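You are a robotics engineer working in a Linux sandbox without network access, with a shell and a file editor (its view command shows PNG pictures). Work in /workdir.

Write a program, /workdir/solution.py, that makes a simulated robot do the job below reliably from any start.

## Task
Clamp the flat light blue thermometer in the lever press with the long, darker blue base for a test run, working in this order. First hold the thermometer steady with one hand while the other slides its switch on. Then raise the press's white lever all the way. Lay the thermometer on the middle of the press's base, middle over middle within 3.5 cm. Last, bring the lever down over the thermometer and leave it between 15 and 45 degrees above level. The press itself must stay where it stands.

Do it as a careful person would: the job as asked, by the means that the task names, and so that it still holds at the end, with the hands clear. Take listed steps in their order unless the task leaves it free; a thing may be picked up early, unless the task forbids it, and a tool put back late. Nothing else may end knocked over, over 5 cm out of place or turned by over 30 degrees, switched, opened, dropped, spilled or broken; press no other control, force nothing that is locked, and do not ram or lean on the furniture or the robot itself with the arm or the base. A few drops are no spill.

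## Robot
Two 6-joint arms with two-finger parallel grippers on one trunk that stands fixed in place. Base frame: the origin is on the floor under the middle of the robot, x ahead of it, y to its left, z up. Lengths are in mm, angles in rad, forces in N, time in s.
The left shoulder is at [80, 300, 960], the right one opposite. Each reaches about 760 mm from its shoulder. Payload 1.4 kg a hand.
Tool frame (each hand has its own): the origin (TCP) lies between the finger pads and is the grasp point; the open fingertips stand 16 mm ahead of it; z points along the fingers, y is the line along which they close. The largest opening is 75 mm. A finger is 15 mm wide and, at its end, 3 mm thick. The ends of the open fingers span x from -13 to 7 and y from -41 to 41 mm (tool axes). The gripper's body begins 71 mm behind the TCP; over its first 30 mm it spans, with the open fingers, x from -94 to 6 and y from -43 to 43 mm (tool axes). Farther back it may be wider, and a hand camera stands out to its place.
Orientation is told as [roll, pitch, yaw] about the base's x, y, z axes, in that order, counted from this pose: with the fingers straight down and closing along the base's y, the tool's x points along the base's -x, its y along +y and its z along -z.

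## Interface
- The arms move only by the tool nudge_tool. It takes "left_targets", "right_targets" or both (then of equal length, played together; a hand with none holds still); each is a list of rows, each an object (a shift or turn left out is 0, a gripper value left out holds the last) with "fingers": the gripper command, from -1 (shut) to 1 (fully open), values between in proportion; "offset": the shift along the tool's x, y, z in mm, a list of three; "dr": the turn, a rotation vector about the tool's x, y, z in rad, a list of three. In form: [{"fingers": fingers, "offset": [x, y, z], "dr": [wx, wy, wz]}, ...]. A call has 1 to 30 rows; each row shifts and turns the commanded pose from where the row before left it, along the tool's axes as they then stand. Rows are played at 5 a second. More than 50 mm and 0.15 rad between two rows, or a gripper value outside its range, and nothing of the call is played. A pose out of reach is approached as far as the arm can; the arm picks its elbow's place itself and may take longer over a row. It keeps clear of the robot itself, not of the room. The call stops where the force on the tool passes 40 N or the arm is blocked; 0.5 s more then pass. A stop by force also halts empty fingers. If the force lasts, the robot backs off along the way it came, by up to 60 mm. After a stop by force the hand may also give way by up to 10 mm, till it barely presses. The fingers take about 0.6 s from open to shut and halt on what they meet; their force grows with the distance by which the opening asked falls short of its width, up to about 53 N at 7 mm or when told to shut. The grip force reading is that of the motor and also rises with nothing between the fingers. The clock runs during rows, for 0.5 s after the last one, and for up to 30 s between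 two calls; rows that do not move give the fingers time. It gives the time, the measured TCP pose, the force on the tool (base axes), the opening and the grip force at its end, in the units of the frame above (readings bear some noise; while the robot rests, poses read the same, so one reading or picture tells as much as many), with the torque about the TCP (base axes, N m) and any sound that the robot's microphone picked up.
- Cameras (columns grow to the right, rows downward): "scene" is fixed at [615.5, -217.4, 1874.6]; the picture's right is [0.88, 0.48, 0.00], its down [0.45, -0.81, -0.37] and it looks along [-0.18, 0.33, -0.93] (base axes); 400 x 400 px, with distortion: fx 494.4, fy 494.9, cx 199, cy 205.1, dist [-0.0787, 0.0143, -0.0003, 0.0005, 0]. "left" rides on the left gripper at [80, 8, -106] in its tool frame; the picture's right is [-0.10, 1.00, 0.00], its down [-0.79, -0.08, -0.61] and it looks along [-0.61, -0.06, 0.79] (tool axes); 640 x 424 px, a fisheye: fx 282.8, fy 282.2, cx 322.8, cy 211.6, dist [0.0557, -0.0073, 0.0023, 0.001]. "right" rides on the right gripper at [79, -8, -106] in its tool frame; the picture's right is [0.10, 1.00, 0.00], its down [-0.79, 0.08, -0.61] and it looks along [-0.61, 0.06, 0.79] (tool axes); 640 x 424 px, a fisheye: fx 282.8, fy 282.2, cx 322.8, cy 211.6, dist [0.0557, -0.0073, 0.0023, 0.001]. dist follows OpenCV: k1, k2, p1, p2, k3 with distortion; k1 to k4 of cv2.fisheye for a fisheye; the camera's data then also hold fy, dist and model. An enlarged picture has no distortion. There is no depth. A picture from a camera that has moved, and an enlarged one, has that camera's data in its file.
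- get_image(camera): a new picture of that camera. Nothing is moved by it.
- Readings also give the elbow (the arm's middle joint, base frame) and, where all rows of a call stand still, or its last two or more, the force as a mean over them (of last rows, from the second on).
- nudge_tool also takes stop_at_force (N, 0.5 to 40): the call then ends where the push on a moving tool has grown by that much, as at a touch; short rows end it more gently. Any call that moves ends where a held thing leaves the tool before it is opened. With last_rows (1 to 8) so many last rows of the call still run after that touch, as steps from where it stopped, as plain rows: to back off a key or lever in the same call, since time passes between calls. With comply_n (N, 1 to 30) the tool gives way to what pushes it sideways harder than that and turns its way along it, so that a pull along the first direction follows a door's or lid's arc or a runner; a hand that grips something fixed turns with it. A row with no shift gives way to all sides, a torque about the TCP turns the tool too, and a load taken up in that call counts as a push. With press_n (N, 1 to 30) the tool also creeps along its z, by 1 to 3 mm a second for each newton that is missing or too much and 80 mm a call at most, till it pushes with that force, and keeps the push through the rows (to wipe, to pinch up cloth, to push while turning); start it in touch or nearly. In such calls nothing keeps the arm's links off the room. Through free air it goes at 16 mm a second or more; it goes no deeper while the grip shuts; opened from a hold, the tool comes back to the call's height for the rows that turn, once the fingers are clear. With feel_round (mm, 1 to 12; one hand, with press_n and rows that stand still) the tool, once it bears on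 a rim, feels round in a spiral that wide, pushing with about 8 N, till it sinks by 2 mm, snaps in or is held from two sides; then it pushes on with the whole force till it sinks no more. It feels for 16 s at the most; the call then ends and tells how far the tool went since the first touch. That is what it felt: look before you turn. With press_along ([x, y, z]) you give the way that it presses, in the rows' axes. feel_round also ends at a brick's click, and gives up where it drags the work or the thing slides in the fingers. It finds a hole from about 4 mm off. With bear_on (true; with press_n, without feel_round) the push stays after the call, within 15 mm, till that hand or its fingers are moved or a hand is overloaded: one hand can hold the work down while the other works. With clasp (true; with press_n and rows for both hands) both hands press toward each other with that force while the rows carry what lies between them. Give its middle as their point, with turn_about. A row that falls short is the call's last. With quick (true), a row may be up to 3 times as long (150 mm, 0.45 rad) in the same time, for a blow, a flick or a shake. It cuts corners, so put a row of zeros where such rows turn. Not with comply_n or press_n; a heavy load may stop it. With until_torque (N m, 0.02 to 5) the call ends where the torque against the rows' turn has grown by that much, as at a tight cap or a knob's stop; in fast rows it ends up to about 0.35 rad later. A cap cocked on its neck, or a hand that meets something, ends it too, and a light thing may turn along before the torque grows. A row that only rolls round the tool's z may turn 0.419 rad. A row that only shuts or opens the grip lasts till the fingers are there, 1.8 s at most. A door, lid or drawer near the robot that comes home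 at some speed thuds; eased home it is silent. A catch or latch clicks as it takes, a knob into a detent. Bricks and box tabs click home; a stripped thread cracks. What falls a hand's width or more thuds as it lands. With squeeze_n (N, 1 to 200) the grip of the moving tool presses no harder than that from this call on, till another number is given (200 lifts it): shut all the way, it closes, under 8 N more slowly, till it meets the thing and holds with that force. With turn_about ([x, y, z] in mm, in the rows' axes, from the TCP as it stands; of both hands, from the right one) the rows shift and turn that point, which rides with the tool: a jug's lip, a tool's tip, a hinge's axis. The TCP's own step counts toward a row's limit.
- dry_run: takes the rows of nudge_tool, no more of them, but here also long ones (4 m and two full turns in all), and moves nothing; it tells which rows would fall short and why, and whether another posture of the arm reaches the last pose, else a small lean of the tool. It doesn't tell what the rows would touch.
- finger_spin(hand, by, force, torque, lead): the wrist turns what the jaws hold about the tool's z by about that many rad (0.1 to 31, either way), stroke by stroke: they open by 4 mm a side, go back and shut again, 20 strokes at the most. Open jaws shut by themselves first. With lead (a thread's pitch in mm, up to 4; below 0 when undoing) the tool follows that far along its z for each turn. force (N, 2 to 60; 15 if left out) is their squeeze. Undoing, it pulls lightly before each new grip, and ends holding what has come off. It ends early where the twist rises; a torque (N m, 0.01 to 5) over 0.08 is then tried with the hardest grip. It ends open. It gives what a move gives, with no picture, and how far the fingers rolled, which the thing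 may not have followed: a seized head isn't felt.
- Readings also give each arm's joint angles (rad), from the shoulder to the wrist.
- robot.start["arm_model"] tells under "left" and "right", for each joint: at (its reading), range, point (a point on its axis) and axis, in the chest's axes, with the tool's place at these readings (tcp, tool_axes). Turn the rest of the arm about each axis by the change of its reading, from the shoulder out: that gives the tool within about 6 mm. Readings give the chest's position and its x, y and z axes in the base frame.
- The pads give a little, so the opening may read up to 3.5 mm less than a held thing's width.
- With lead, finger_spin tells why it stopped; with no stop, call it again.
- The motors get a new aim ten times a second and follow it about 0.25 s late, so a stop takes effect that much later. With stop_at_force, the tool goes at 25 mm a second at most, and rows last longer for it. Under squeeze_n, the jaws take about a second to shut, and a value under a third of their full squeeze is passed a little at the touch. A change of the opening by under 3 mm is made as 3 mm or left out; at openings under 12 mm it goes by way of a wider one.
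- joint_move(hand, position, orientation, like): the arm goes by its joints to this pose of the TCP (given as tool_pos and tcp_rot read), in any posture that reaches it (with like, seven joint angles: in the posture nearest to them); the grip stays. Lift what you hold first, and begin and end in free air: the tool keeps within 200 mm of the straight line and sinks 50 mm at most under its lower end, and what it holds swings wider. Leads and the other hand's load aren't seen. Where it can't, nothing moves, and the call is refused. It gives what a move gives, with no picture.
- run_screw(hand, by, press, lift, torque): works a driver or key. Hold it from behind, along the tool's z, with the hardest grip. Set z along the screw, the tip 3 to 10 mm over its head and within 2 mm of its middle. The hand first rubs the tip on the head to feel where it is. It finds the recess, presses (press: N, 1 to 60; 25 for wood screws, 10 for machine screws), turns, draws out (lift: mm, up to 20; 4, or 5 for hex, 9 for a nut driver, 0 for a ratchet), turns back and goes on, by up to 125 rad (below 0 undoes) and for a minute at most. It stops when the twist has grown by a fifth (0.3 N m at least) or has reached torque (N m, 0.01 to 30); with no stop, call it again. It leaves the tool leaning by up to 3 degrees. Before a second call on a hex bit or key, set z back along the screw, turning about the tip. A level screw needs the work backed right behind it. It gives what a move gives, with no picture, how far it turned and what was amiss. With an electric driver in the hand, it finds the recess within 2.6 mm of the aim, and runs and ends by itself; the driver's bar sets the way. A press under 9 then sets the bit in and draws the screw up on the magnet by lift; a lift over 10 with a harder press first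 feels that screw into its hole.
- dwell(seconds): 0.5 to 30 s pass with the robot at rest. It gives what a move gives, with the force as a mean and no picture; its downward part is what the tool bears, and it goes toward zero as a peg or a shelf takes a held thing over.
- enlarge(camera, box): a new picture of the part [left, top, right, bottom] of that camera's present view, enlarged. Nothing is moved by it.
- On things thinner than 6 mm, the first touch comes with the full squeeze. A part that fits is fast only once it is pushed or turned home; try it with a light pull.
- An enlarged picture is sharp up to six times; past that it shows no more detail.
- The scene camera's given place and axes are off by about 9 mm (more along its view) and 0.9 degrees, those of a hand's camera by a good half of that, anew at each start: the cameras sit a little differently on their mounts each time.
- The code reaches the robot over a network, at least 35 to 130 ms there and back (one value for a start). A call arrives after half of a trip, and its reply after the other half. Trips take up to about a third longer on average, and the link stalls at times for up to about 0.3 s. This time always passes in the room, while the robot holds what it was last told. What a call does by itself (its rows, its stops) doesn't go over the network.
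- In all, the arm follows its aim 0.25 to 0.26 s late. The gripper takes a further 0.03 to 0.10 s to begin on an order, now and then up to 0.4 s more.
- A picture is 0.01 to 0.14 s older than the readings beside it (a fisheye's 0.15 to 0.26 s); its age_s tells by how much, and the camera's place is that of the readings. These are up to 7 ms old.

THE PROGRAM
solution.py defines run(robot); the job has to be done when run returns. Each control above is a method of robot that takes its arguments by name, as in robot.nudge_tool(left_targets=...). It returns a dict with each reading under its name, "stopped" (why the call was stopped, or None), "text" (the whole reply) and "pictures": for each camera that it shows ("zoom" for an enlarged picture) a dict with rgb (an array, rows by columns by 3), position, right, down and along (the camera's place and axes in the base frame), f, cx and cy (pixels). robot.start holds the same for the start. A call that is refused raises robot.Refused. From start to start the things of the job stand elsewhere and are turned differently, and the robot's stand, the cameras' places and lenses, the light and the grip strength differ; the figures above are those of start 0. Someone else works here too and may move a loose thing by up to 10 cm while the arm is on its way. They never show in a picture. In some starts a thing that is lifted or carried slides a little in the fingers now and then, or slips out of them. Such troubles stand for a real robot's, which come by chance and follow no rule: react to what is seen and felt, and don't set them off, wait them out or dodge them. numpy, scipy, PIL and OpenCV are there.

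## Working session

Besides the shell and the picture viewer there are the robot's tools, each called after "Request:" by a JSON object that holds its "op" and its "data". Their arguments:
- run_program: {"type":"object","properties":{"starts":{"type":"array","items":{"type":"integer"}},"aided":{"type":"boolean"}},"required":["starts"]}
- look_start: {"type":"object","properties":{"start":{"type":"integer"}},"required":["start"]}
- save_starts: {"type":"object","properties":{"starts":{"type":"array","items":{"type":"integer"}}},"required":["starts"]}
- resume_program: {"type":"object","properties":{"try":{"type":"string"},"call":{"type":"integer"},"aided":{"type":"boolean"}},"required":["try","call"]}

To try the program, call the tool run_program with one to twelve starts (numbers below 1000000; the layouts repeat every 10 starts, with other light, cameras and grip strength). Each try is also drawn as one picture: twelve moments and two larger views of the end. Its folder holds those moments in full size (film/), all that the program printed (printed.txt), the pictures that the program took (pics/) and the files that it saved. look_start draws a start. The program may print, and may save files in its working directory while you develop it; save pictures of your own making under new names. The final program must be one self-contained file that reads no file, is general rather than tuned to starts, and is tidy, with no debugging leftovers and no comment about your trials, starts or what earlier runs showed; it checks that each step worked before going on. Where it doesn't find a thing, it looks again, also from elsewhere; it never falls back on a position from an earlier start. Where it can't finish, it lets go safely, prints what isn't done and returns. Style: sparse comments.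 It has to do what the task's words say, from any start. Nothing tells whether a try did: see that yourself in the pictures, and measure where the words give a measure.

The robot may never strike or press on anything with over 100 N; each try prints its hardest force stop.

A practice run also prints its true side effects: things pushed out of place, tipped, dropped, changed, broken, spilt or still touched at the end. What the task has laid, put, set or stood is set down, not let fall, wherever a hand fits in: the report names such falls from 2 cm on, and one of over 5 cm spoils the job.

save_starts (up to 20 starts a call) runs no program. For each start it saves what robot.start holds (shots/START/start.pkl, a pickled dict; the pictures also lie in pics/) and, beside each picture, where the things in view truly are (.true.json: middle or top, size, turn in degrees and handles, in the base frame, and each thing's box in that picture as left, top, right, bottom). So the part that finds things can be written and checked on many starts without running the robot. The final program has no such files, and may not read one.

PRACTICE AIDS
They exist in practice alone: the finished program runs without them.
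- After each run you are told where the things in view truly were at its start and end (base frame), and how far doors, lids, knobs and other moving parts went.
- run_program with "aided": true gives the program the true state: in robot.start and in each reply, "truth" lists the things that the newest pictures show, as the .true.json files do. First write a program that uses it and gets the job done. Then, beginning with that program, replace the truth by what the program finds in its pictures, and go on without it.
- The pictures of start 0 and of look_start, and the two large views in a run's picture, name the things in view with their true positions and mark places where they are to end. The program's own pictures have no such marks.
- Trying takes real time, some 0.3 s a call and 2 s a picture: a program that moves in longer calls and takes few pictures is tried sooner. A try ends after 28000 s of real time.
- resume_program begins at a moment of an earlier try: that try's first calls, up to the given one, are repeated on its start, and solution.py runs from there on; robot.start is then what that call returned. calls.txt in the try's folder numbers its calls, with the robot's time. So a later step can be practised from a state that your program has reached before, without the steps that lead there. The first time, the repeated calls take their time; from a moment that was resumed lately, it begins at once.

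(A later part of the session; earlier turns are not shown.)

```bash
cd /workdir && cat src/d_move.py src/a_base.py
```

```text
# ---------------------------------------------------------------- moving

def rows_between(T):
    step = inv(T[:-1]) @ T[1:]
    return place(step), rotvec(step)


def resample(way, n):
    along = np.r_[0, np.cumsum(norm(np.diff(way, axis=0)) + 1e-9)]
    return vec(*(np.interp(np.linspace(0, along[-1], n + 1), along, column) for column in way.T))


class Body:
    """The robot and what it knows of its surroundings. Angles and poses are the true ones as far as known."""

    def __init__(self, robot):
        self.robot, self.state = robot, dict(robot.start)
        self.arms = {side: Arm(robot.start, side) for side in SIDES}
        self.world = World(self.arms, min(robot.start[side + '_tool_pos'][2] for side in SIDES))
        self.aim = {side: self.reading(side) for side in SIDES}
        self.rest, self.adrift = {}, set(SIDES)
        self.front, self.back, self.bare = 0, np.inf, None
        self.rng, self.setbacks = np.random.default_rng(0), 0

    def whim(self, shape):
        """Noise for the planners' costs, so that what has failed is not planned the same way again."""
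        return min(self.setbacks, 3) * self.rng.random(shape)

    def reading(self, side):
        R = Rotation.from_euler('xyz', self.state[side + '_tcp_rot']).as_matrix() @ DOWN
        return self.arms[side].solve(pose(R, self.state[side + '_tool_pos']))[0]

    def offset(self, side):
        return self.world.x[JOINTS[side]]

    def q(self, side):
        read = self.reading(side)
        lag, drag = self.aim[side] - read, self.arms[side].drag(read)
        return read + self.offset(side) - FLEX * (lag - np.clip(lag, -drag, drag))

    def tool(self, side):
        return self.arms[side].tool(self.q(side))

    def gap(self, side):
        return self.state[side + '_finger_gap']

    def balls(self, side):
        return arm_balls(self.arms[side], self.q(side), self.gap(side))

    def send(self, ways, pace=1.0, gaps=None, rest=0, **options):
        """Lead arms through lists of joint angles; False if the call fell short or was stopped."""
        ways = {side: np.vstack([self.aim[side], self.arms[side].limited(way - self.offset(side))]) for side, way in ways.items()}
        for n in range(1, 400):
            steps = {side: rows_between(self.arms[side].tool(resample(way, n))) for side, way in ways.items()}
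            if all(norm(p).max() < 40 * pace and norm(w).max() < 0.14 * pace for p, w in steps.values()):
                break
        rows = {}
        for side, (p, w) in steps.items():
            rows[side] = [{'offset': a.tolist(), 'dr': b.tolist()} for a, b in zip(p, w)] + [{} for _ in range(rest)]
            if side in (gaps or {}):
                rows[side][0]['fingers'] = float(np.clip(gaps[side] / 37.5 - 1, -1, 1))
        for i in range(0, n + rest, 30):
            reply = self.robot.nudge_tool(**{side + '_targets': r[i:i + 30] for side, r in rows.items()}, **options)
            self.state.update(reply)
            short = re.search(r'row (\d+):.*short by', reply['text'])
            played = i + (int(short[1]) - 0.5 if short else 30)
            self.aim.update({side: resample(way, 2 * n)[int(2 * min(played, n))] for side, way in ways.items()})
            if reply['stopped']:
                self.aim = {side: self.reading(side) for side in SIDES}
            if short or reply['stopped']:
                self.adrift.update(SIDES if reply['stopped'] else ways)
                return False
        return True

    def restate(self, side):
        """After a halt the aim is known only roughly: set it anew to where the hand is."""
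        if side in self.adrift:
            aim, (position, orientation) = self.reading(side), (self.state[side + key] for key in ('_tool_pos', '_tcp_rot'))
            self.state.update(self.robot.joint_move(hand=side, position=list(position), orientation=list(orientation)))
            self.aim[side] = aim
            self.adrift.discard(side)

    def led(self, side):
        return self.aim[side] + self.offset(side)

    def fingers(self, side, gap, force=200):
        self.send({side: [self.led(side)]}, gaps={side: gap}, rest=5 if force < 200 else 3, squeeze_n=force)

    def follow(self, side, way, pace):
        last = way[-1] - (way[-2] if len(way) > 1 else self.q(side))
        return self.send({side: [*way[:-1], way[-1] + self.arms[side].drag(way[-1]) * np.clip(last / rad(1), -1, 1)]}, pace)

    def convey(self, side, way, weight):
        """Keep close to a way with a load: each joint is led by its friction and by the weight."""
        arm, lag, led = self.arms[side], 0, []
        for before, q in zip([self.q(side), *way], way):
            lag = np.clip(lag + (q - before) / rad(0.5), -1, 1)
            led.append(q + lag * arm.drag(q) + arm.wind_up(q, weight * EZ, place(arm.tool(q))))
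        return self.send({side: led}, 0.5)

    def settle(self, side, T, within=1.5):
        """Work off what the joints' friction leaves short of T."""
        goal = self.arms[side].solve(T)[0]
        drag = self.arms[side].drag(goal)
        for _ in range(5):
            if norm(place(self.tool(side)) - place(T)) < within:
                return True
            miss, lag = goal - self.q(side), self.led(side) - self.q(side)
            lead = np.sign(miss) * np.clip(lag * np.sign(miss), 0.6 * drag, 3 * drag)
            self.send({side: [np.where(np.abs(miss) > rad(0.1), goal + lead, self.led(side))]})
        return norm(place(self.tool(side)) - place(T)) < 3.5 * within

    def line(self, side, T, pace=0.4):
        arm, start = self.arms[side], self.tool(side)
        t = np.linspace(0, 1, 7)[1:, None]
        R = start[:3, :3] @ rot(t * rotvec(inv(start) @ T))
        points = place(start) + t * (place(T) - place(start))
        way = arm.solve(pose(R, points))[0]
        way = way[np.logical_and.accumulate((norm(place(arm.tool(way)) - points) < 3) & (arm.room(way) > 0))]
        return len(way) > 0 and self.follow(side, way, pace) and len(way) == len(points)

    def scene(self, lever=None, thermometer=None):
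        """Boxes and poses of the two things, as they are or as they will be."""
        w = self.world
        return {'press': (parts('press', w.joint('press') if lever is None else lever), w.thing('press')),
                'thermometer': (parts('thermometer', w.switch), w.thing('thermometer') if thermometer is None else thermometer)}

    def room(self, side, q, gap, scene=None, touch=(), other=None):
        """Least distance of the arm to anything, less an allowance that grows away from the fingertips."""
        centres, radii = arm_balls(self.arms[side], q, gap)
        height = centres[..., 2] - self.world.top
        clutter = np.maximum(height - 70, np.minimum(self.back - centres[..., 0], 430 - np.abs(centres[..., 1])))
        clutter[..., PADS] = np.inf
        if 'counter' in touch:
            height[..., PADS] = np.inf
        d = np.minimum(height, clutter)
        for kind, (boxes, T) in (self.scene() if scene is None else scene).items():
            near = distance(boxes, T, centres)
            if kind in touch:
                near[..., PADS] = np.inf
            d = np.minimum(d, near)
        least = (d - radii - ALLOWANCE).min(-1)
        return least if other is None else np.minimum(least, apart((centres, radii), other))

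    def route(self, side, goal, gap):
        """A short way through free air, straight or by up to three via points."""
        arm, start, other = self.arms[side], self.q(side), self.balls(OTHER[side])

        def room(q):
            return np.where(arm.room(q) > 0.02, self.room(side, q, gap, other=other), -50)

        ends = np.minimum(room(np.array([start, goal])) - 1.5, 22)

        def around(q, n=40):
            T = arm.tool(q) @ shift(z=-self.rng.uniform(0, 90, n))
            via, ok = arm.solve(pose(p=self.rng.normal([-20, 0, 50], [35, 35, 45], (n, 3))) @ T)
            swung = self.rng.normal(q - [0, 0.2, 0, 0, 0, 0], 0.14, (n, 6))
            via = np.where(ok[:, None], via, swung)
            return via[(room(via) > 15) & (via[:, 2] > 0.3)]

        def ways():
            yield np.array([start, goal])
            for _ in range(5):
                first, second, middle = around(start), around(goal), around((start + goal) / 2)
                vias = [[via] for via in (*first, *second, *middle)] + [[a, b] for a, b in zip(first, second)]
                vias += [[a, m, b] for a, c, b in zip(first, middle, second) for m in (c, self.rest[side])]
                yield from sorted((np.array([start, *v, goal]) for v in vias), key=lambda w: norm(np.diff(w, axis=0)).sum())

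        best = (-np.inf,)
        for way in ways():
            q = resample(way, 30)
            gone = norm(place(arm.tool(q))[:, None] - place(arm.tool(q[[0, -1]])))
            free = room(q)
            spare = (free - np.minimum((ends + 0.3 * gone).min(1), 22)).min()
            if spare > 0:
                return way[1:]
            if free.min() > min(ends.min(), 0) - 5:
                best = max(best, (spare, way), key=lambda b: b[0])
        if len(best) == 1:
            raise Failed(f'no free way for the {side} hand')
        return best[1][1:]

    def travel(self, side, T, gap=75):
        goal = self.arms[side].solve(T)[0]
        if abs(gap - self.gap(side)) > 4:
            self.fingers(side, gap)
        for _ in range(2):
            if self.follow(side, self.route(side, goal, gap), 0.8):
                return
        raise Failed(f'the {side} hand was held up on its way')

    def view(self, side, near=None, size=0):
        """A new picture with the robot's own parts masked; the scene camera's is enlarged around near."""
        if side != 'scene':
            view = View(self.robot.get_image(camera=side)['pictures'][side], side, self.arms[side], self.reading(side))
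            view.q = self.q(side) - self.offset(side)
        elif near is None:
            view = View(self.robot.get_image(camera='scene')['pictures']['scene'])
        else:
            whole = View(self.robot.start['pictures']['scene'])
            local = carry(inv(self.world.camera(whole)), near[None])[0]
            half = max(34, size * whole.focal[0] / local[2])
            middle = np.clip(whole.pixels(local), half, np.array(whole.clear.shape[::-1]) - half)
            box = [int(v) for v in (*(middle - half), *(middle + half))]
            view = View(self.robot.enlarge(camera='scene', box=box)['pictures']['zoom'])
        for arm in SIDES:
            centres, radii = self.balls(arm)
            count = HAND if arm == side else len(radii)
            view.hide(carry(inv(self.world.camera(view)), centres[:count]), radii[:count])
        return view


def coarse(arm, q, gap):
    centres, radii = arm_balls(arm, q, gap)
    return centres[..., COARSE, :], radii[COARSE] + 6


def apart(a, b):
    """Least distance between two arms' balls, less an allowance."""
    ca, cb = (np.float32(c - [500, 0, 1000]) for c in (a[0], b[0]))
    square = dot(ca, ca)[..., None] + dot(cb, cb)[..., None, :] - 2 * ca @ np.swapaxes(cb, -1, -2)
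    return (np.sqrt(np.abs(square)) - np.float32(1.1 * (a[1][:, None] + b[1]) + 4)).min((-1, -2))
"""Switch the thermometer on and clamp it in the lever press."""
import re
from collections import namedtuple

import cv2
import numpy as np
from scipy.spatial.transform import Rotation

SIDES = ('left', 'right')
OTHER = {'left': 'right', 'right': 'left'}
EX, EY, EZ = np.eye(3)
DOWN = np.diag([-1.0, 1.0, -1.0])
rad, deg, inv = np.radians, np.degrees, np.linalg.inv


class Failed(Exception):
    pass


# ---------------------------------------------------------------- geometry

def norm(v):
    return np.linalg.norm(v, axis=-1)


def unit(v):
    return v / np.maximum(norm(v), 1e-9)[..., None]


def dot(a, b):
    return (a * b).sum(-1)


def vec(*parts):
    return np.stack(np.broadcast_arrays(*parts), -1).astype(float)


def wrap(a):
    return (a + np.pi) % (2 * np.pi) - np.pi


def grid(*axes):
    return [g.ravel() for g in np.meshgrid(*axes, indexing='ij')]


def pose(R=np.eye(3), p=(0, 0, 0)):
    p = np.asarray(p, float)
    T = np.zeros(np.broadcast_shapes(R.shape[:-2], p.shape[:-1]) + (4, 4))
    T[..., :3, :3], T[..., :3, 3], T[..., 3, 3] = R, p, 1
    return T


def rot(w):
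    w = np.array(w, float)
    return Rotation.from_rotvec(w.reshape(-1, 3)).as_matrix().reshape(w.shape + (3,))


def rotvec(T):
    return Rotation.from_matrix(T[..., :3, :3].reshape(-1, 3, 3)).as_rotvec().reshape(T.shape[:-2] + (3,))


def shift(x=0, y=0, z=0):
    return pose(p=vec(x, y, z))


def turn(x=0, y=0, z=0):
    return pose(rot(vec(x, y, z)))


def place(T):
    return T[..., :3, 3]


def heading(T):
    return np.arctan2(T[..., 1, 0], T[..., 0, 0])


def carry(T, points):
    return points @ np.swapaxes(T[..., :3, :3], -1, -2) + T[..., None, :3, 3]


def frame(z, y):
    z = unit(z)
    y = unit(y - z * dot(y, z)[..., None])
    return pose(np.stack(np.broadcast_arrays(np.cross(y, z), y, z), -1))


def leaning(towards, lean, spin=0):
    return turn(z=towards) @ turn(y=-lean) @ pose(DOWN) @ turn(z=spin)


# ---------------------------------------------------------------- arms

STIFFNESS = np.array([80, 80, 80, 10, 10, 10.0])
SLACK = rad([0.2, 0.1, 0.2, 0.28, 0.27, 0.3])  # lag by friction with no load
HEFT = np.array([0, 29, 21, 7, 7, 7])  # the weight that each joint carries, as if it hung from the hand
FLEX = np.array([0.1, 0.095, 0.1, 0.05, 0.05, 0.06])  # unread bend for each unit of lag


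class Arm:
    """Closed-form kinematics; angles are yaw, three pitches, wrist tilt and spin."""

    def __init__(self, start, side):
        model, used = start['arm_model'][side], [0, 1, 3, 4, 5, 6]
        chest = pose(np.array(start['chest axes']).T, start['chest position'])
        pts = carry(chest, np.array(model['point'])[used])
        axes = unit(np.array(model['axis'])[used] @ chest[:3, :3].T)
        tool = chest @ pose(Rotation.from_matrix(np.array(model['tool_axes']).T).as_matrix(), model['tcp'])
        wrist = pts[4] + axes[4] * dot(pts[5] - pts[4], axes[4])
        self.base = np.r_[pts[0, :2], pts[1, 2]]
        self.lengths = norm(np.diff([self.base, pts[1], pts[2], pts[3], wrist], axis=0))
        self.wrist = carry(inv(tool), wrist[None])[0]
        self.low, self.high = np.full(6, -9.0), np.full(6, 9.0)
        q = self.solve(tool)[0]
        sign = np.sign(dot(self.chain(q)[2], axes))
        span = np.array(model['range'])[used] - np.array(model['at'])[used, None]
        self.low, self.high = np.sort(q[:, None] + sign[:, None] * span).T

    def chain(self, q):
        """Tool pose, joint points and joint axes."""
        c, s = np.cos(q), np.sin(q)
        out, n = vec(c[..., 0], s[..., 0], 0), vec(-s[..., 0], c[..., 0], 0)
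        pts = [self.base + 0 * out, self.base + self.lengths[0] * out]
        for length, a in zip(self.lengths[1:], np.moveaxis(np.cumsum(q[..., 1:4], -1), -1, 0)):
            link = np.sin(a)[..., None] * out + np.cos(a)[..., None] * EZ
            pts.append(pts[-1] + length * link)
        tilt = np.cross(n, link)
        z = c[..., 4:5] * link - s[..., 4:5] * n
        x = c[..., 5:] * tilt + s[..., 5:] * np.cross(z, tilt)
        R = np.stack([x, np.cross(z, x), z], -1)
        return (pose(R, pts[-1] - R @ self.wrist), np.stack(pts + pts[-1:], -2),
                np.stack([EZ + 0 * n, n, n, n, tilt, z], -2))

    def tool(self, q):
        return self.chain(q)[0]

    def solve(self, T):
        """Joint angles for tool poses, and whether they are within reach."""
        r0, upper, fore, last = self.lengths
        x, z = T[..., :3, 0], T[..., :3, 2]
        w = place(T) + T[..., :3, :3] @ self.wrist - self.base
        yaw = np.arctan2(w[..., 1], w[..., 0])
        out, n = vec(np.cos(yaw), np.sin(yaw), 0), vec(-np.sin(yaw), np.cos(yaw), 0)
        link = unit(z - n * dot(z, n)[..., None])
        tilt = np.cross(n, link)
        v = w - last * link - r0 * out
        bend = (dot(v, v) - upper ** 2 - fore ** 2) / (2 * upper * fore)
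        elbow = np.arccos(np.clip(bend, -1, 1))
        shoulder = np.arctan2(dot(v, out), v[..., 2]) - np.arctan2(fore * np.sin(elbow), upper + fore * np.cos(elbow))
        q = vec(yaw, shoulder, elbow, wrap(np.arctan2(dot(link, out), link[..., 2]) - shoulder - elbow),
                -np.arcsin(np.clip(dot(z, n), -1, 1)), np.arctan2(dot(x, np.cross(z, tilt)), dot(x, tilt)))
        return q, (np.abs(bend) < 1) & (self.room(q) > 0.06)

    def room(self, q):
        return np.minimum(q - self.low, self.high - q).min(-1)

    def limited(self, q):
        return np.clip(q, self.low + 0.02, self.high - 0.02)

    def wind_up(self, q, force, at):
        """How far the soft joints must be led to exert a force at a point."""
        _, pts, axes = self.chain(q)
        return dot(np.cross(axes, at[..., None, :] - pts), force[..., None, :]) / 1000 / STIFFNESS

    def drag(self, q, lead=0):
        """How far friction lets the joints lag; it grows with their load."""
        return SLACK + 0.08 * np.abs(HEFT * self.wind_up(q, EZ, place(self.tool(q) @ shift(z=-110))) + lead)
```

```bash
cd /workdir && cat src/c_see.py src/b_shape.py
```

```text
# ---------------------------------------------------------------- seeing

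class View:
    """A picture, with the arm's joint angles if it is a hand camera's."""

    def __init__(self, picture, side='scene', arm=None, q=None):
        self.side, self.q = side, q
        axes = np.column_stack([picture['right'], picture['down'], picture['along']])
        self.given = pose(Rotation.from_matrix(axes).as_matrix(), picture['position'])
        self.mount = None if arm is None else inv(arm.tool(q)) @ self.given
        self.focal = np.array([picture['f'], picture.get('fy') or picture['f']])
        self.centre = np.array([picture['cx'], picture['cy']])
        self.dist, self.fisheye = picture.get('dist'), picture.get('model') == 'fisheye'
        rgb = np.asarray(picture['rgb'], np.float32) + 10
        blue, light = np.log(rgb[..., 2] / rgb[..., 0]), np.log(rgb.mean(2))
        self.maps = {'blue': blue, 'white': light - blue, 'dark': -0.5 * light,
                     'green': np.log(rgb[..., 1] / rgb[..., 0])}
        rows, cols = np.indices(blue.shape)
        self.clear = np.pad(np.full_like(blue, 1000)[2:-2, 2:-2], 2)  # how far the view is free of the robot
        if self.fisheye:
            self.clear[np.hypot(cols - self.centre[0], rows - self.centre[1]) > 320] = 0

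    def pixels(self, points):
        k, xy, z = self.dist, points[..., :2], points[..., 2]
        if self.fisheye:
            r = np.maximum(norm(xy), 1e-9)
            t = np.minimum(np.arctan2(r, z), 1.5)
            scale = t * np.polyval([*k[3::-1], 1], t * t) / r
        else:
            scale = 1 / np.maximum(z, 1)
            if k is not None:
                scale = scale * np.polyval([k[1], k[0], 1], np.minimum(dot(xy, xy) * scale ** 2, 1))
        return xy * scale[..., None] * self.focal + self.centre

    def at(self, image, uv):
        lookup = uv.astype(np.float32).reshape(len(uv), -1, 2)
        return cv2.remap(image, lookup, None, cv2.INTER_LINEAR).reshape(uv.shape[:-1])

    def shows(self, uv, depth=990):
        return self.at(self.clear, uv) > depth

    def hide(self, centres, radii):
        for c, r in zip(centres, radii):
            if c[2] > r / 2:
                u, v = self.pixels(c)
                size = self.focal[0] * np.arcsin(min(1, r / norm(c)))
                ball = cv2.circle(self.clear.copy(), (int(u), int(v)), int(1.1 * size + 2), min(norm(c), 500), -1)
                self.clear = np.minimum(self.clear, ball)

    def find_edges(self, M, edges, colours, shaded, reach):
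        """For each model edge point the strongest edge across it, within reach pixels; any contrast will do if shaded."""
        uv, out, along = (self.pixels(carry(M, edges[:, 0] + 0.1 * d)) for d in (0, edges[:, 1], edges[:, 2]))
        n = unit((along - uv)[:, ::-1] * [1, -1])
        n *= np.sign(dot(out - uv, n))[:, None]
        steps = np.arange(-reach - 3, reach + 3.01, 0.5)
        lines = uv[:, None] + steps[:, None] * n[:, None]
        profiles = {c: cv2.GaussianBlur(self.at(self.maps[c], lines), (0, 1), 1.6) for c in ('blue', 'white', 'dark')}
        drops = {c: (p[:, :-4] - p[:, 4:])[:, 4:-4] for c, p in profiles.items()}
        drop, steps = sum((colours == c)[:, None] * d for c, d in drops.items()), steps[6:-6]
        drop = np.where(shaded[:, None], 2.5 * np.hypot(drops['blue'], drops['dark']), drop)
        j = (drop * np.exp(-0.5 * (steps / (1.2 * reach)) ** 2))[:, 1:-1].argmax(1) + 1
        a, b, c = (drop[np.arange(len(j)), j + d] for d in (-1, 0, 1))
        found = uv + (steps[j] + 0.5 * np.clip(0.5 * (a - c) / np.minimum(a - 2 * b + c, -1e-6), -1, 1))[:, None] * n
        depth = np.where(shaded, np.minimum(norm(carry(M, edges[:, 0])) + 25, 990), 990)
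        shown = self.shows(uv, depth)
        return found, n, shown & self.shows(found, depth) & (b > 0.09) & (b >= a) & (b >= c), shown


# What is estimated: the errors of the arms and cameras, the counter's height and the two things.
JOINTS = {'left': np.r_[0:6], 'right': np.r_[12:18]}
MOUNT = {'left': np.r_[6:12], 'right': np.r_[18:24], 'scene': np.r_[24:30]}
TOP, LEVER = 30, 34
THING = {'press': np.r_[31:35], 'thermometer': np.r_[35:41]}
ARM_DOUBT = np.r_[rad([0.6, 1.2, 1.5, 3, 2, 2]), [0.007] * 3, 4.5, 3, 5.5]
ARM_DRIFT = rad([0.1, 0.2, 0.25, 0.4, 0.3, 0.3])
MAP = np.meshgrid(np.arange(200, 850, 5), np.arange(-550, 550, 5), indexing='ij')
FOOTPRINT = vec(*grid([-46, -23, 0, 23, 46], [-13, 13]), 11)  # the thermometer as balls of radius 11
MARKS = np.array([[(bx, y, 22), (ox, y, 22)] for bx, ox in ((-17, -35), (-17, 5), (25, 5), (-48, -35))
                  for y in (-9, 0, 9)] + [[(25, 0, 22), (42, 0, 22)]], float)


class World:
    """Kalman filter fed by fitting the things' outlines to pictures."""

    def __init__(self, arms, top):
        self.arms, self.switch, self.postures = arms, 0, {}
        self.x = np.zeros(41)
        self.x[TOP] = top
        self.P = np.diag(np.r_[ARM_DOUBT, ARM_DOUBT, [0.011] * 3, 7, 7, 12, 40, np.ones(10)] ** 2)

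    @property
    def top(self):
        return self.x[TOP]

    def joint(self, kind):
        return np.clip(self.x[LEVER], 0, LEVER_UP) if kind == 'press' else self.switch

    def thing(self, kind, x=None):
        x = self.x if x is None else x
        v = np.moveaxis(x[..., THING[kind]], -1, 0)
        T = shift(v[0], v[1], x[..., TOP]) @ turn(z=v[2])
        return T if kind == 'press' else T @ shift(z=v[3]) @ turn(v[4], v[5])

    def camera(self, view, x=None):
        x = self.x if x is None else x
        e = x[..., MOUNT[view.side]]
        mount = view.given if view.side == 'scene' else view.mount
        T = pose(rot(e[..., :3]) @ mount[:3, :3], place(mount) + e[..., 3:])
        return T if view.side == 'scene' else self.arms[view.side].tool(view.q + x[..., JOINTS[view.side]]) @ T

    def doubt(self, index, spread, value=None):
        """Forget what was known of these numbers."""
        self.P[index, :] = self.P[:, index] = 0
        self.P[index, index] = np.square(spread)
        if value is not None:
            self.x[index] = value

    def put(self, T, loose=False):
        """Expect the thermometer near T, lying flat unless loose."""
        tilt = rotvec(turn(z=-heading(T)) @ T)[:2]
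        value = [*place(T)[:2], heading(T), *((place(T)[2] - self.top, *tilt) if loose else (0, 0, 0))]
        self.doubt(THING['thermometer'], [40, 40, 0.3, *((8, 0.12, 0.12) if loose else (0.2, 0.003, 0.003))], value)

    def relative(self, view, kind, x):
        if kind == 'fingers':
            return inv(self.camera(view, x)) @ self.arms[view.side].tool(view.q + x[..., JOINTS[view.side]])
        return inv(self.camera(view, x)) @ self.thing(kind, x)

    def edges(self, kind, x, eye):
        """A thing's outline, allowing for the other thing before or behind it."""
        joint = {'press': x[LEVER], 'thermometer': self.switch}
        edges, colours, moving = outline(kind, joint.pop(kind), eye)
        other, = joint
        points = carry(inv(self.thing(other, x)) @ self.thing(kind, x), np.vstack([eye, edges[:, 0] + edges[:, 1]]))
        entry = np.array([ray_entry(box, points[0], points[1:]) for box in parts(other, joint[other])])
        if kind == 'thermometer':
            colours = np.where((colours == 'blue') & np.isfinite(entry[0]), 'white', colours)
        shown = (entry[1:5].min(0) if kind == 'thermometer' else entry[0]) > 1
        return edges[shown], colours[shown], moving[shown]

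    def fit(self, view, kind, guess, reach_mm, gap=75):
        """Share of the outline that fits, number of fitting points, and the updated state."""
        index = MOUNT[view.side]
        if kind != 'fingers':
            index = np.r_[index, JOINTS.get(view.side, []), TOP, THING[kind]].astype(int)
        prior = self.P[np.ix_(index, index)]
        prior_inv, probe = inv(prior), np.minimum(np.sqrt(np.diag(prior)), 0.1) / 100
        x, lead = self.x.copy(), guess
        pixel = view.focal[0] / max(norm(place(self.relative(view, kind, guess))), 140)
        noise = max(0.7, 0.45 * pixel)
        for reach in np.maximum(np.array([1, 0.6, 0.4, 0.25, 0.15]) * reach_mm * pixel, 3):
            M = self.relative(view, kind, lead)
            if kind == 'fingers':
                edges = finger_outline(gap)
                colours, moving = np.full(len(edges), 'dark'), np.zeros(len(edges), bool)
            else:
                edges, colours, moving = self.edges(kind, lead, place(inv(M)))
            if len(edges) < 25:
                return 0, 0, None
            shaded = (colours == 'dark' if kind == 'thermometer' else moving) & view.fisheye
            found, n, ok, shown = view.find_edges(M, edges, colours, shaded, reach)
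            if ok.sum() < 25:
                return 0, 0, None
            on_lever = carry(inv(lever_frame(lead[LEVER])), edges[ok, 0])

            def misfit(x):
                points = np.where(moving[ok, None], carry(lever_frame(x[..., LEVER]), on_lever), edges[ok, 0])
                return dot(view.pixels(carry(self.relative(view, kind, x), points)) - found[ok], n[ok])

            soft = max(noise, reach / 5)
            x, r = lead.copy(), misfit(lead)
            for _ in range(4):
                nearby = np.tile(x, (len(index), 1))
                nearby[np.arange(len(index)), index] += probe
                slope = (misfit(nearby) - r) / probe[:, None]
                weighted = slope / (soft ** 2 + r ** 2) / 2
                info = weighted @ slope.T + prior_inv
                x[index] -= np.linalg.solve(info, weighted @ r + prior_inv @ (x - self.x)[index])
                r = misfit(x)
            lead = x
        change = (x - self.x)[index]
        if change @ prior_inv @ change > 30:
            return 0, 0, None
        ok[ok] = np.abs(r) < 1.6 * noise
        # Glare may wash out the thermometer's marks; a lever edge of any contrast is easily matched.
        weight = np.where(shaded, 1.15 if kind == 'press' else np.where(ok, 1, 0.4), 1)
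        gain = self.P[:, index] @ prior_inv
        state = self.x + gain @ change, self.P - gain @ (prior - inv(info)) @ gain.T
        return ok.sum() / weight[shown].sum(), ok.sum(), state

    def search(self, view, kind, start, radius, turns):
        """States with the thing where its colours match best around its place in the state start."""
        T, camera, step = self.thing(kind, start), self.camera(view, start), 3
        n, pad = int(radius / step), 42
        xs = np.arange(-n - pad, n + pad + 1) * step
        layers, peaks = {}, []

        def window(colour, p):
            z = round(p[2] / 6) * 6
            if z not in layers:
                layers[z] = view.pixels(carry(inv(camera), place(T) + vec(xs[:, None], xs, z)))
            if (colour, z) not in layers:
                layers[colour, z] = np.where(view.shows(layers[z]), view.at(view.maps[colour], layers[z]), np.nan)
            i, j = np.rint(p[:2] / step).astype(int) + pad
            return layers[colour, z][i:i + 2 * n + 1, j:j + 2 * n + 1]

        for a in turns:
            R = turn(z=a) @ pose(T[:3, :3])
            eye = (place(camera) - place(T)) @ R[:3, :3]
            edges, colours, _ = outline(kind, self.joint(kind), eye, 10)
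            edges, colours = edges[colours != 'dark'], list(colours[colours != 'dark'])
            pairs = edges[:, :1] + np.array([[-4], [4]]) * edges[:, 1:2]
            if kind == 'thermometer':
                pairs, colours = np.concatenate([pairs, MARKS]), colours + ['blue'] * len(MARKS)
            score = 0
            for k, ((p, q), colour) in enumerate(zip(carry(R, pairs), colours)):
                contrast = np.clip(window(colour, p) - window(colour, q), -0.3, 0.3)
                if kind == 'thermometer' and k < len(edges):  # bluer than the counter, less so than the press
                    contrast = np.maximum(contrast, -0.6 * contrast)
                score = score + np.where(np.isnan(contrast), 0, contrast - 0.1)
            i, j = np.unravel_index(score.argmax(), score.shape)
            peaks.append((score[i, j], (i - n) * step, (j - n) * step, a))
        guesses = []
        for _, *move in sorted(peaks, reverse=True):
            x = start.copy()
            x[THING[kind][:3]] += move
            if len(guesses) < 3 and all(norm((x - g)[THING[kind][:3]] * [1, 1, 80]) > 15 for g in guesses):
                guesses.append(x)
        return guesses

    def adopt(self, view, kind, guesses, needed, reach=8, gap=75):
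        """Take over the best fit from these guesses and tell its share, or 0 if it is too poor."""
        share, good, state = max((self.fit(view, kind, g, reach, gap) for g in guesses), key=lambda f: f[0] * f[1])
        if share < needed or good < min(40, 66 * needed):
            return 0
        self.x, self.P = state[0], (state[1] + state[1].T) / 2
        return share

    def loosen(self, kind, guess=None):
        """Allow for a thing having been moved since it was last seen, maybe to a guessed place."""
        if guess is not None:
            self.x[THING[kind]] = guess
        T = self.thing(kind)
        if kind == 'press':
            self.doubt(THING[kind][:3], [40, 40, 0.3])
        else:
            near = distance(parts('press', self.joint('press')), self.thing('press'), carry(T, FOOTPRINT)).min() < 14
            self.put(T, near or T[2, 3] > self.top + 4)

    def see(self, view, kind, radius, swing, needed):
        """Update from a picture; the thing may be radius mm and swing rad off."""
        if view.side != 'scene':
            way = norm(view.q - self.postures.get(view.side, view.q))
            self.P[JOINTS[view.side], JOINTS[view.side]] += (0.6 + 2 * way) * ARM_DRIFT ** 2
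            self.postures[view.side] = view.q
        self.P[THING[kind][:3], THING[kind][:3]] += np.square([0.4, 0.4, 0.003])
        unmoved = self.x.copy(), self.P.copy()
        if radius > 20:
            self.loosen(kind)
        turns = np.linspace(-swing, swing, int(swing / rad(2)) | 1)
        guesses = [self.x] + self.search(view, kind, self.x, radius, turns)
        if kind == 'press' and view.fisheye:
            starts = np.tile(self.x, (14, 1))
            starts[:2, JOINTS[view.side][1]] += rad([-1, 1])
            starts[2:, THING[kind][:2]] += [(r * np.cos(a), r * np.sin(a)) for r in (8, 15) for a in r + np.arange(6) * np.pi / 3]
            guesses += [*starts] + [self.search(view, kind, start, radius, turns)[0] for start in starts[:2]]
        if kind == 'thermometer' and swing > np.pi / 2:
            guesses += [g + np.pi * (np.arange(len(g)) == THING[kind][2]) for g in guesses[1:]]
        share = self.adopt(view, kind, guesses, needed)
        if radius > 20:
            # A thing that has stayed in its place tells the errors of this camera and its arm.
            moved, (self.x, self.P) = (self.x, self.P), unmoved
            if share and not self.adopt(view, kind, moved[:1], 0.9 * share):
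                self.x, self.P = moved
        return share > 0

    def see_lever(self, view):
        """The lever is near where it was left, unless the picture clearly says otherwise."""
        before = self.x, self.P.copy()
        guesses = np.tile(self.x, (20, 1))
        guesses[:, LEVER] = np.r_[self.x[LEVER] + rad([-5, -2.5, 0, 2.5, 5]), np.linspace(0, LEVER_UP, 15)]
        self.doubt(LEVER, rad(4))
        share = self.adopt(view, 'press', guesses[:5], 0.57)
        near, (self.x, self.P) = (self.x, self.P), before
        self.doubt(LEVER, 1)
        if share < 0.9 and self.adopt(view, 'press', guesses[5:], max(0.8 if view.fisheye else 0.66, share + 0.08)):
            return True
        self.x, self.P = near
        return share > 0

    def see_fingers(self, view, gap):
        guesses = [self.x.copy() for _ in range(7)]
        for g, move in zip(guesses[1:], np.vstack([np.eye(3), -np.eye(3)])):
            g[MOUNT[view.side][3:]] += 7 * move
        return self.adopt(view, 'fingers', guesses, 0.55, 10, gap)

    def sample(self, view, colour, points):
        uv = view.pixels(carry(inv(self.camera(view)), points))
        return np.where(view.shows(uv), view.at(view.maps[colour], uv), np.nan)

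    def display_contrast(self, view):
        patch = vec(*grid(np.arange(0, 10.5), np.arange(-12, 12.5)), 22.3)
        dark = self.sample(view, 'dark', carry(self.thing('thermometer'), patch))
        return 2 * np.subtract(*np.percentile(dark, [92, 30]))

    def bare_counter(self, view):
        """Which cells of the map look like the counter around the two things."""
        points = vec(*MAP, self.top)
        look = np.dstack([self.sample(view, colour, points) for colour in ('blue', 'green', 'dark')])
        look = cv2.medianBlur(np.nan_to_num(look, nan=9), 5)
        press, body = (distance(parts(kind, 0), self.thing(kind), points) for kind in THING)
        usual = np.median(look[np.abs(np.minimum(press, body) - 35) < 15], 0)
        return (np.abs(look - usual) < [0.08, 0.06, 0.17]).all(-1) | (body < 22)


# ---------------------------------------------------------------- shapes

# Balls (x, y, z, radius) in the tool frame; a finger's y counts from its pad.
FINGER = np.array([
    (3, 2, 13, 3), (-4, 2, 13, 3), (-10, 2, 12, 3), (2, 3, 4, 4), (-8, 3, 4, 4), (-17, 3, 4, 4),
    (1, 4, -8, 5), (-12, 4, -8, 5), (-25, 4, -8, 5), (-1, 6, -21, 7), (-17, 6, -21, 7), (-33, 6, -21, 7),
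    (-3, 9, -36, 10), (-22, 9, -36, 10), (-42, 9, -36, 10),
    (-6, 12, -55, 13), (-30, 12, -55, 13), (-54, 12, -55, 13), (-78, 12, -60, 13)], float)
PALM = np.array([(x, y, -82, 18) for x in (-11, -44, -77) for y in (-28, 0, 28)]
                + [(-44, 0, -112, 36), (-44, 0, -150, 38)], float)
CAMERA = np.array([(15, 0, -118, 12), (45, 0, -118, 12), (84, 0, -112, 24)], float)
# Balls on the arm: link, share of its length, height over it, radius.
LINKS = [(3, 1, 67, 40), (3, 0.5, 30, 36), (3, 0, 0, 42), (2, 0.8, 12, 36), (2, 0.6, 23, 36), (2, 0.4, 35, 36),
         (2, 0.2, 46, 38), (2, 0, 15, 50)]
PADS = np.r_[:12, 19:31]
HAND = 2 * len(FINGER) + len(PALM)
COARSE = np.r_[1, 10, 13, 16, 20, 29, 32, 35, 38:47:2, 47:60]


def hand_balls(gap):
    finger = FINGER + [0, gap / 2, 0, 0]
    return np.vstack([finger, finger * [1, -1, 1, 1], PALM, CAMERA])


ALLOWANCE = np.r_[np.minimum(0.07 * norm(hand_balls(0)[:, :3] - [0, 0, 13]), 14), [14] * len(LINKS)]


def arm_balls(arm, q, gap):
    T, pts, axes = arm.chain(q)
    hand, (j, share, height, radii) = hand_balls(gap), map(np.array, zip(*LINKS))
    link = pts[..., j + 1, :] - pts[..., j, :]
    links = pts[..., j, :] + share[:, None] * link + height[:, None] * np.cross(unit(link), axes[..., j, :])
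    return np.concatenate([carry(T, hand[:, :3]), links], -2), np.r_[hand[:, 3], radii]


# Both things have their origin under their middle. The press's x points to its hinge,
# the thermometer's x away from its switch, which slides along -y.
HINGE = np.array([85, 0, 50.0])
BASE_TOP, LEVER_UP, SWITCH_WAY = 14, rad(80), 13


def lever_frame(angle):
    return shift(*HINGE) @ turn(y=angle)


def parts(kind, joint):
    """Rounded boxes: colour, whether it moves, middle, half sizes, edge radius."""
    if kind == 'press':
        rows = [('blue', 0, (0, 0, 7), (100, 40, 7), 6),
                ('blue', 0, (84.2, 18.2, 35), (13.8, 3.7, 25), 2),
                ('blue', 0, (84.2, -18.2, 35), (13.8, 3.7, 25), 2),
                ('white', 1, (-87.5, 0, 0), (97.5, 11.1, 6.5), 4.8),
                (None, 1, (-50, 0, -20), (12, 12, 14), 2)]
        rows += [(None, 0, (35 + 20 * x, 20 * y, 17), (18 - 14.5 * abs(x), 18 - 14.5 * abs(y), 3), 0)
                 for x, y in ((1, 0), (-1, 0), (0, 1), (0, -1))]
    else:
        rows = [('blue', 0, (0, 0, 11), (55, 22, 11), 9.4),
                ('dark', 0, (-35, 0, 22.3), (8, 13, 0), 0),
                ('dark', 0, (5.2, 0, 22.3), (10.1, 18.1, 0), 0),
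                (None, 0, (-35, 6.5 - joint, 27), (7, 5.8, 5), 2)]
    return [(colour, moves, (lever_frame(joint) if moves else np.eye(4)) @ shift(*middle), np.array(half, float), r)
            for colour, moves, middle, half, r in rows]


def distance(boxes, T, points):
    """Signed distance from points to the nearest of the boxes of a thing at T."""
    best = np.inf
    for _, _, B, half, r in boxes:
        d = np.abs(carry(inv(T @ B), points)) - (half - r)
        best = np.minimum(best, norm(np.maximum(d, 0)) + np.minimum(d.max(-1), 0) - r)
    return best


def ray_entry(box, eye, points):
    local = carry(inv(box[2]), np.vstack([eye, points]))
    d = local[1:] - local[0] + 1e-9
    a, b = (-box[3] - 1 - local[0]) / d, (box[3] + 1 - local[0]) / d
    enter, leave = np.minimum(a, b).max(1), np.maximum(a, b).min(1)
    return np.where(np.maximum(enter, 0) < leave, enter, np.inf)


def box_edges(half, r, eye, spacing):
    """Rows of point, outward normal and tangent on the outline of a rounded box."""
    inner, rows = half - r, []
    for a in np.flatnonzero(inner >= 2):
        b = [k for k in range(3) if k != a]
        n = max(2, int(2 * inner[a] / (spacing if r else spacing / 2)))
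        along = ((np.arange(n) + 0.5) / n * 2 - 1) * (inner[a] - (0 if r else 1.5))
        for corner in np.array([(1, 1), (1, -1), (-1, 1), (-1, -1)]):
            if r:
                d = eye[b] - inner[b] * corner
                angles = np.arctan2(d[1], d[0]) + np.array([1, -1]) * np.arccos(min(1, r / norm(d)))
                normals = [m for m in vec(np.cos(angles), np.sin(angles)) if (m * corner >= 0).all()]
            else:
                normals = [np.array([corner[0], 0.0])] if corner[1] > 0 else []
            for m in normals:
                block = np.zeros((n, 3, 3))
                block[:, 0, a], block[:, 2, a] = along, 1
                block[:, 0, b], block[:, 1, b] = inner[b] * corner + r * m, m
                rows.append(block)
    return np.concatenate(rows) if rows else np.zeros((0, 3, 3))


def outline(kind, joint, eye, spacing=4.0):
    """The edges that show from eye, with their colours and whether they are on the lever."""
    boxes = parts(kind, joint)
    edges, colours, moving = [], [], []
    for i, (colour, moves, B, half, r) in enumerate(boxes):
        if colour is None:
            continue
        e = box_edges(half, r, carry(inv(B), eye[None])[0], spacing) @ B[:3, :3].T
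        e[:, 0] += place(B)
        sight = unit(eye - e[:, 0])
        e = e[(np.abs(dot(e[:, 2], sight)) < 0.96) & ((sight[:, 2] > 0.17) | (r > 0))]
        for j, other in enumerate(boxes):
            if j != i and other[3][2] > 0 and (r or j):
                entry = ray_entry(other, eye, e[:, 0])
                e = e[np.isinf(entry) if other[0] in (colour, None) else entry > 1]
        edges.append(e)
        colours += [colour] * len(e)
        moving += [moves] * len(e)
    return np.concatenate(edges), np.array(colours), np.array(moving, bool)


def finger_outline(gap):
    line = np.array([(-44, 2.1, -27), (-34, 1.7, -13), (-25, 1.8, 0), (-12, 0, 14), (-4, 0, 16), (5.9, 0, 16),
                     (5.9, 2.9, 16), (6, 4.3, 8), (6, 5.8, 0), (6, 7.4, -10), (6, 11.5, -20), (6, 15.7, -30),
                     (6, 19.9, -40), (6, 23.1, -48)]) + [0, gap / 2, 0]
    step = np.diff(line, axis=0)
    points = np.vstack([line[:-1] + t * step for t in (0.17, 0.5, 0.83)])
    tangents = np.tile(unit(step), (3, 1))
    one = np.stack([points, np.cross(tangents, points - [80, 0, -106]), tangents], 1)
    one[:, 1] = unit(one[:, 1])
    return np.concatenate([one, one * [1, -1, 1]])
```

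```bash
cd /workdir && cat dev/hook.py dev/mk.sh dev/sub.py dev/rep.py; ls runs | tail -30; ls dev
```

```text
# ---- dev hooks
import pickle, time, traceback
np.set_printoptions(precision=1, suppress=True, linewidth=220)
OUT = []; LOGS = []; TRUTH = {}
def say(*a):
    if a[0] is not None: OUT.append(' '.join(str(round(float(x), 2)) if isinstance(x, (float, np.floating)) else str(x) for x in a))
class Spy:
    def __init__(s, r): s.r = r; s.start = r.start; s.Refused = r.Refused; s.note('start', {}, r.start); s.n = 0; s.t = 0
    def note(s, k, kw, rep):
        LOGS.append((k, kw, rep))
        for t in rep.get('truth') or []: TRUTH[t['name']] = t
    def __getattr__(s, k):
        def f(**kw):
            rep = getattr(s.r, k)(**kw); s.note(k, kw, rep); s.n += 1; s.t = rep.get('t', s.t)
            if rep.get('stopped') or 'short by' in rep['text']: say('  !!', s.n, [l for l in rep['text'].split('\n') if 'short by' in l or 'stopped' in l])
            for l in rep['text'].split('\n'):
                if 'sound' in l or 'heard' in l: say('  sound', s.n, l)
            return rep
        return f
def truth(job=None, side=None):
    g = lambda n, k: TRUTH.get(n, {}).get(k)
    if not TRUTH: return ''
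    t, p = 'bath thermometer', 'pill crusher'; I = lambda v: v if v is None else ' '.join(str(int(x)) for x in np.atleast_1d(v))
    return f"|T th {I(g(t,'centre'))} y{I(g(t,'yaw'))} t{g(t,'tilt')} sw{g(t+' switch','now')} pr {I(g(p,'centre'))} y{I(g(p,'yaw'))} t{g(p,'tilt')} L{g(p+' lever','now')}"
def show(G): return f'({G[0,3]:.0f},{G[1,3]:.0f},{G[2,3]:.0f} p{deg(np.arctan2(-G[0,2],-G[2,2])):.0f} r{deg(np.arcsin(G[1,2])):.0f}{"+" if G[0,0]>0 else "-"})'
def rel(job, side, G): return ''
STEPS = []
def step(job, lifter, effort, most, angle, astray, drift, press, G, slip):
    R = deg(rotvec(inv(lever_frame(angle)) @ inv(press) @ job.tool(lifter) @ inv(G)))
    STEPS.append([effort, most, deg(angle), astray[0], astray[1], *drift, *R, norm(np.array(job.state[lifter + '_ft_force'])), norm(np.array(job.state[OTHER[lifter] + '_ft_force']))])
    STEPS[-1] += [TRUTH.get('pill crusher', {}).get('tilt', 0), TRUTH.get('pill crusher lever', {}).get('now', 0) - deg(angle), slip[0]]
    LOGS.append(('see', ('step', STEPS[-1]), {}))
def flush():
    if not STEPS: return None
    S = np.array(STEPS); STEPS.clear(); big = S[np.abs(S).argmax(0), np.arange(S.shape[1])]
    k = np.unique(np.linspace(0, len(S) - 1, 9).astype(int))
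    return f"  n{len(S)} " + ' '.join(f'{a:.0f}:{e:.0f}' for e, a in S[k][:, [0, 2]]) + f' most {S[:,1].min():.0f} astray {big[3:5]} drift {big[5:8]} rot {big[8:11]} ft {big[11:13].round()} tilt {big[13]:.0f} dL {big[14]:.0f} slip {big[15]:.1f}'
_adopt = World.adopt; _fit = World.fit; _fits = []
def fit(s, *a):
    r = _fit(s, *a); _fits.append((round(float(r[0]), 2), int(r[1]))); return r
def adopt(s, view, kind, guesses, *a):
    _fits.clear(); x0 = s.x.copy(); ok = _adopt(s, view, kind, guesses, *a); d = ''
    if kind != 'fingers':
        D = inv(s.relative(view, kind, x0)) @ s.relative(view, kind, s.x)
        d = f'moved {place(D)} {deg(rotvec(D))} at {place(s.thing(kind))} {deg(heading(s.thing(kind))):.1f} j{deg(s.x[LEVER]):.1f}'
    say('  see', sum(e[0] != 'see' for e in LOGS) - 1, view.side, kind[:5], bool(ok), max(_fits, key=lambda f: f[0] * f[1]), d); LOGS.append(('see', (view.side, kind, ok, s.relative(view, kind, s.x), s.joint(kind)), {})); return ok
World.fit = fit; World.adopt = adopt
_run = run
def run(robot):
    t0 = time.time()
    try: _run(Spy(robot))
    except BaseException: say(traceback.format_exc()); raise
    finally:
        say('real', time.time() - t0, 'cpu', time.process_time())
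        open('out.txt', 'w').write('\n'.join(OUT) + '\n'); pickle.dump(LOGS, open('log.pkl', 'wb'))
cd /workdir; cat src/[a-g]_*.py dev/hook.py > solution.py; python -m py_compile solution.py
def sub(p,*pairs):
    p='/workdir/src/'+p; s=open(p).read()
    for a,b in zip(pairs[::2],pairs[1::2]):
        assert s.count(a)==1,(p,a,s.count(a)); s=s.replace(a,b)
    open(p,'w').write(s)
"""Deterministic replay of a run's log with its own solution.py:  from rep import load"""
import pickle, glob, numpy as np
class Done(BaseException): pass
def load(name):
    d = glob.glob(f'/workdir/runs/{name}')[0]
    g = {}
    exec(open(d + '/solution.py').read().split('# ---- dev hooks')[0], g)
    L = [e for e in pickle.load(open(d + '/log.pkl', 'rb')) if e[0] != 'see']
    TR = {t['name']: t for t in L[0][2].get('truth') or []}
    class Rep:
        start = L[0][2]; i = 0; log = L; truth = TR
        class Refused(Exception): pass
        def __getattr__(s, k):
            def f(**kw):
                s.i += 1
                if s.i >= len(L): raise Done
                assert L[s.i][0] == k, (s.i, k)
                for t in L[s.i][2].get('truth') or []: TR[t['name']] = t
                return L[s.i][2]
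            return f
    for k in ('say', 'truth', 'show', 'rel', 'step', 'flush'): g[k] = lambda *a: ''
    np.set_printoptions(precision=1, suppress=True, linewidth=220)
    return g, Rep()
def play(g, r):
    try: g['run'](r)
    except Done: pass
030_start255
030_start256
030_start257
030_start258
030_start259
030_start262
031_start264
031_start265
031_start266
031_start267
031_start268
031_start269
032_start230
032_start234
032_start235
032_start262
032_start265
033_start234
033_start240
033_start250
033_start262
033_start265
034_start240
034_start265
034_start270
034_start272
034_start274
034_start275
034_start282
034_start285
an1.py
cal.py
e1.py
e2.py
e3.py
e4.py
e4b.py
e5.py
e6.py
fake.py
fitdims.py
flex.py
flex2.py
flex3.py
ft.py
ft2.py
ft3.py
hook.py
lib0.py
mk.sh
mos.py
obs.pkl
off.py
off2.py
off3.py
off4.py
off5.py
ov.py
plot.py
r1.py
r10.py
r11.py
r12.py
r13.py
r14.py
r15.py
r16.py
r17.py
r18.py
r2.py
r20.py
r21.py
r22.py
r23.py
r24.py
r25.py
r26.py
r27.py
r28.py
r29.py
r3.py
r30.py
r4.py
r5.py
r6.py
r7.py
r8.py
r9.py
ref.py
rep.py
sag.py
sag2.py
sag3.py
st.py
sub.py
sum.py
tb.py
tv.py
vis.py
vo.py
vo2.py
vo3.py
x1.py
x2.py
x3.py
x4.py
x5.py
x6.py
x7.py
```

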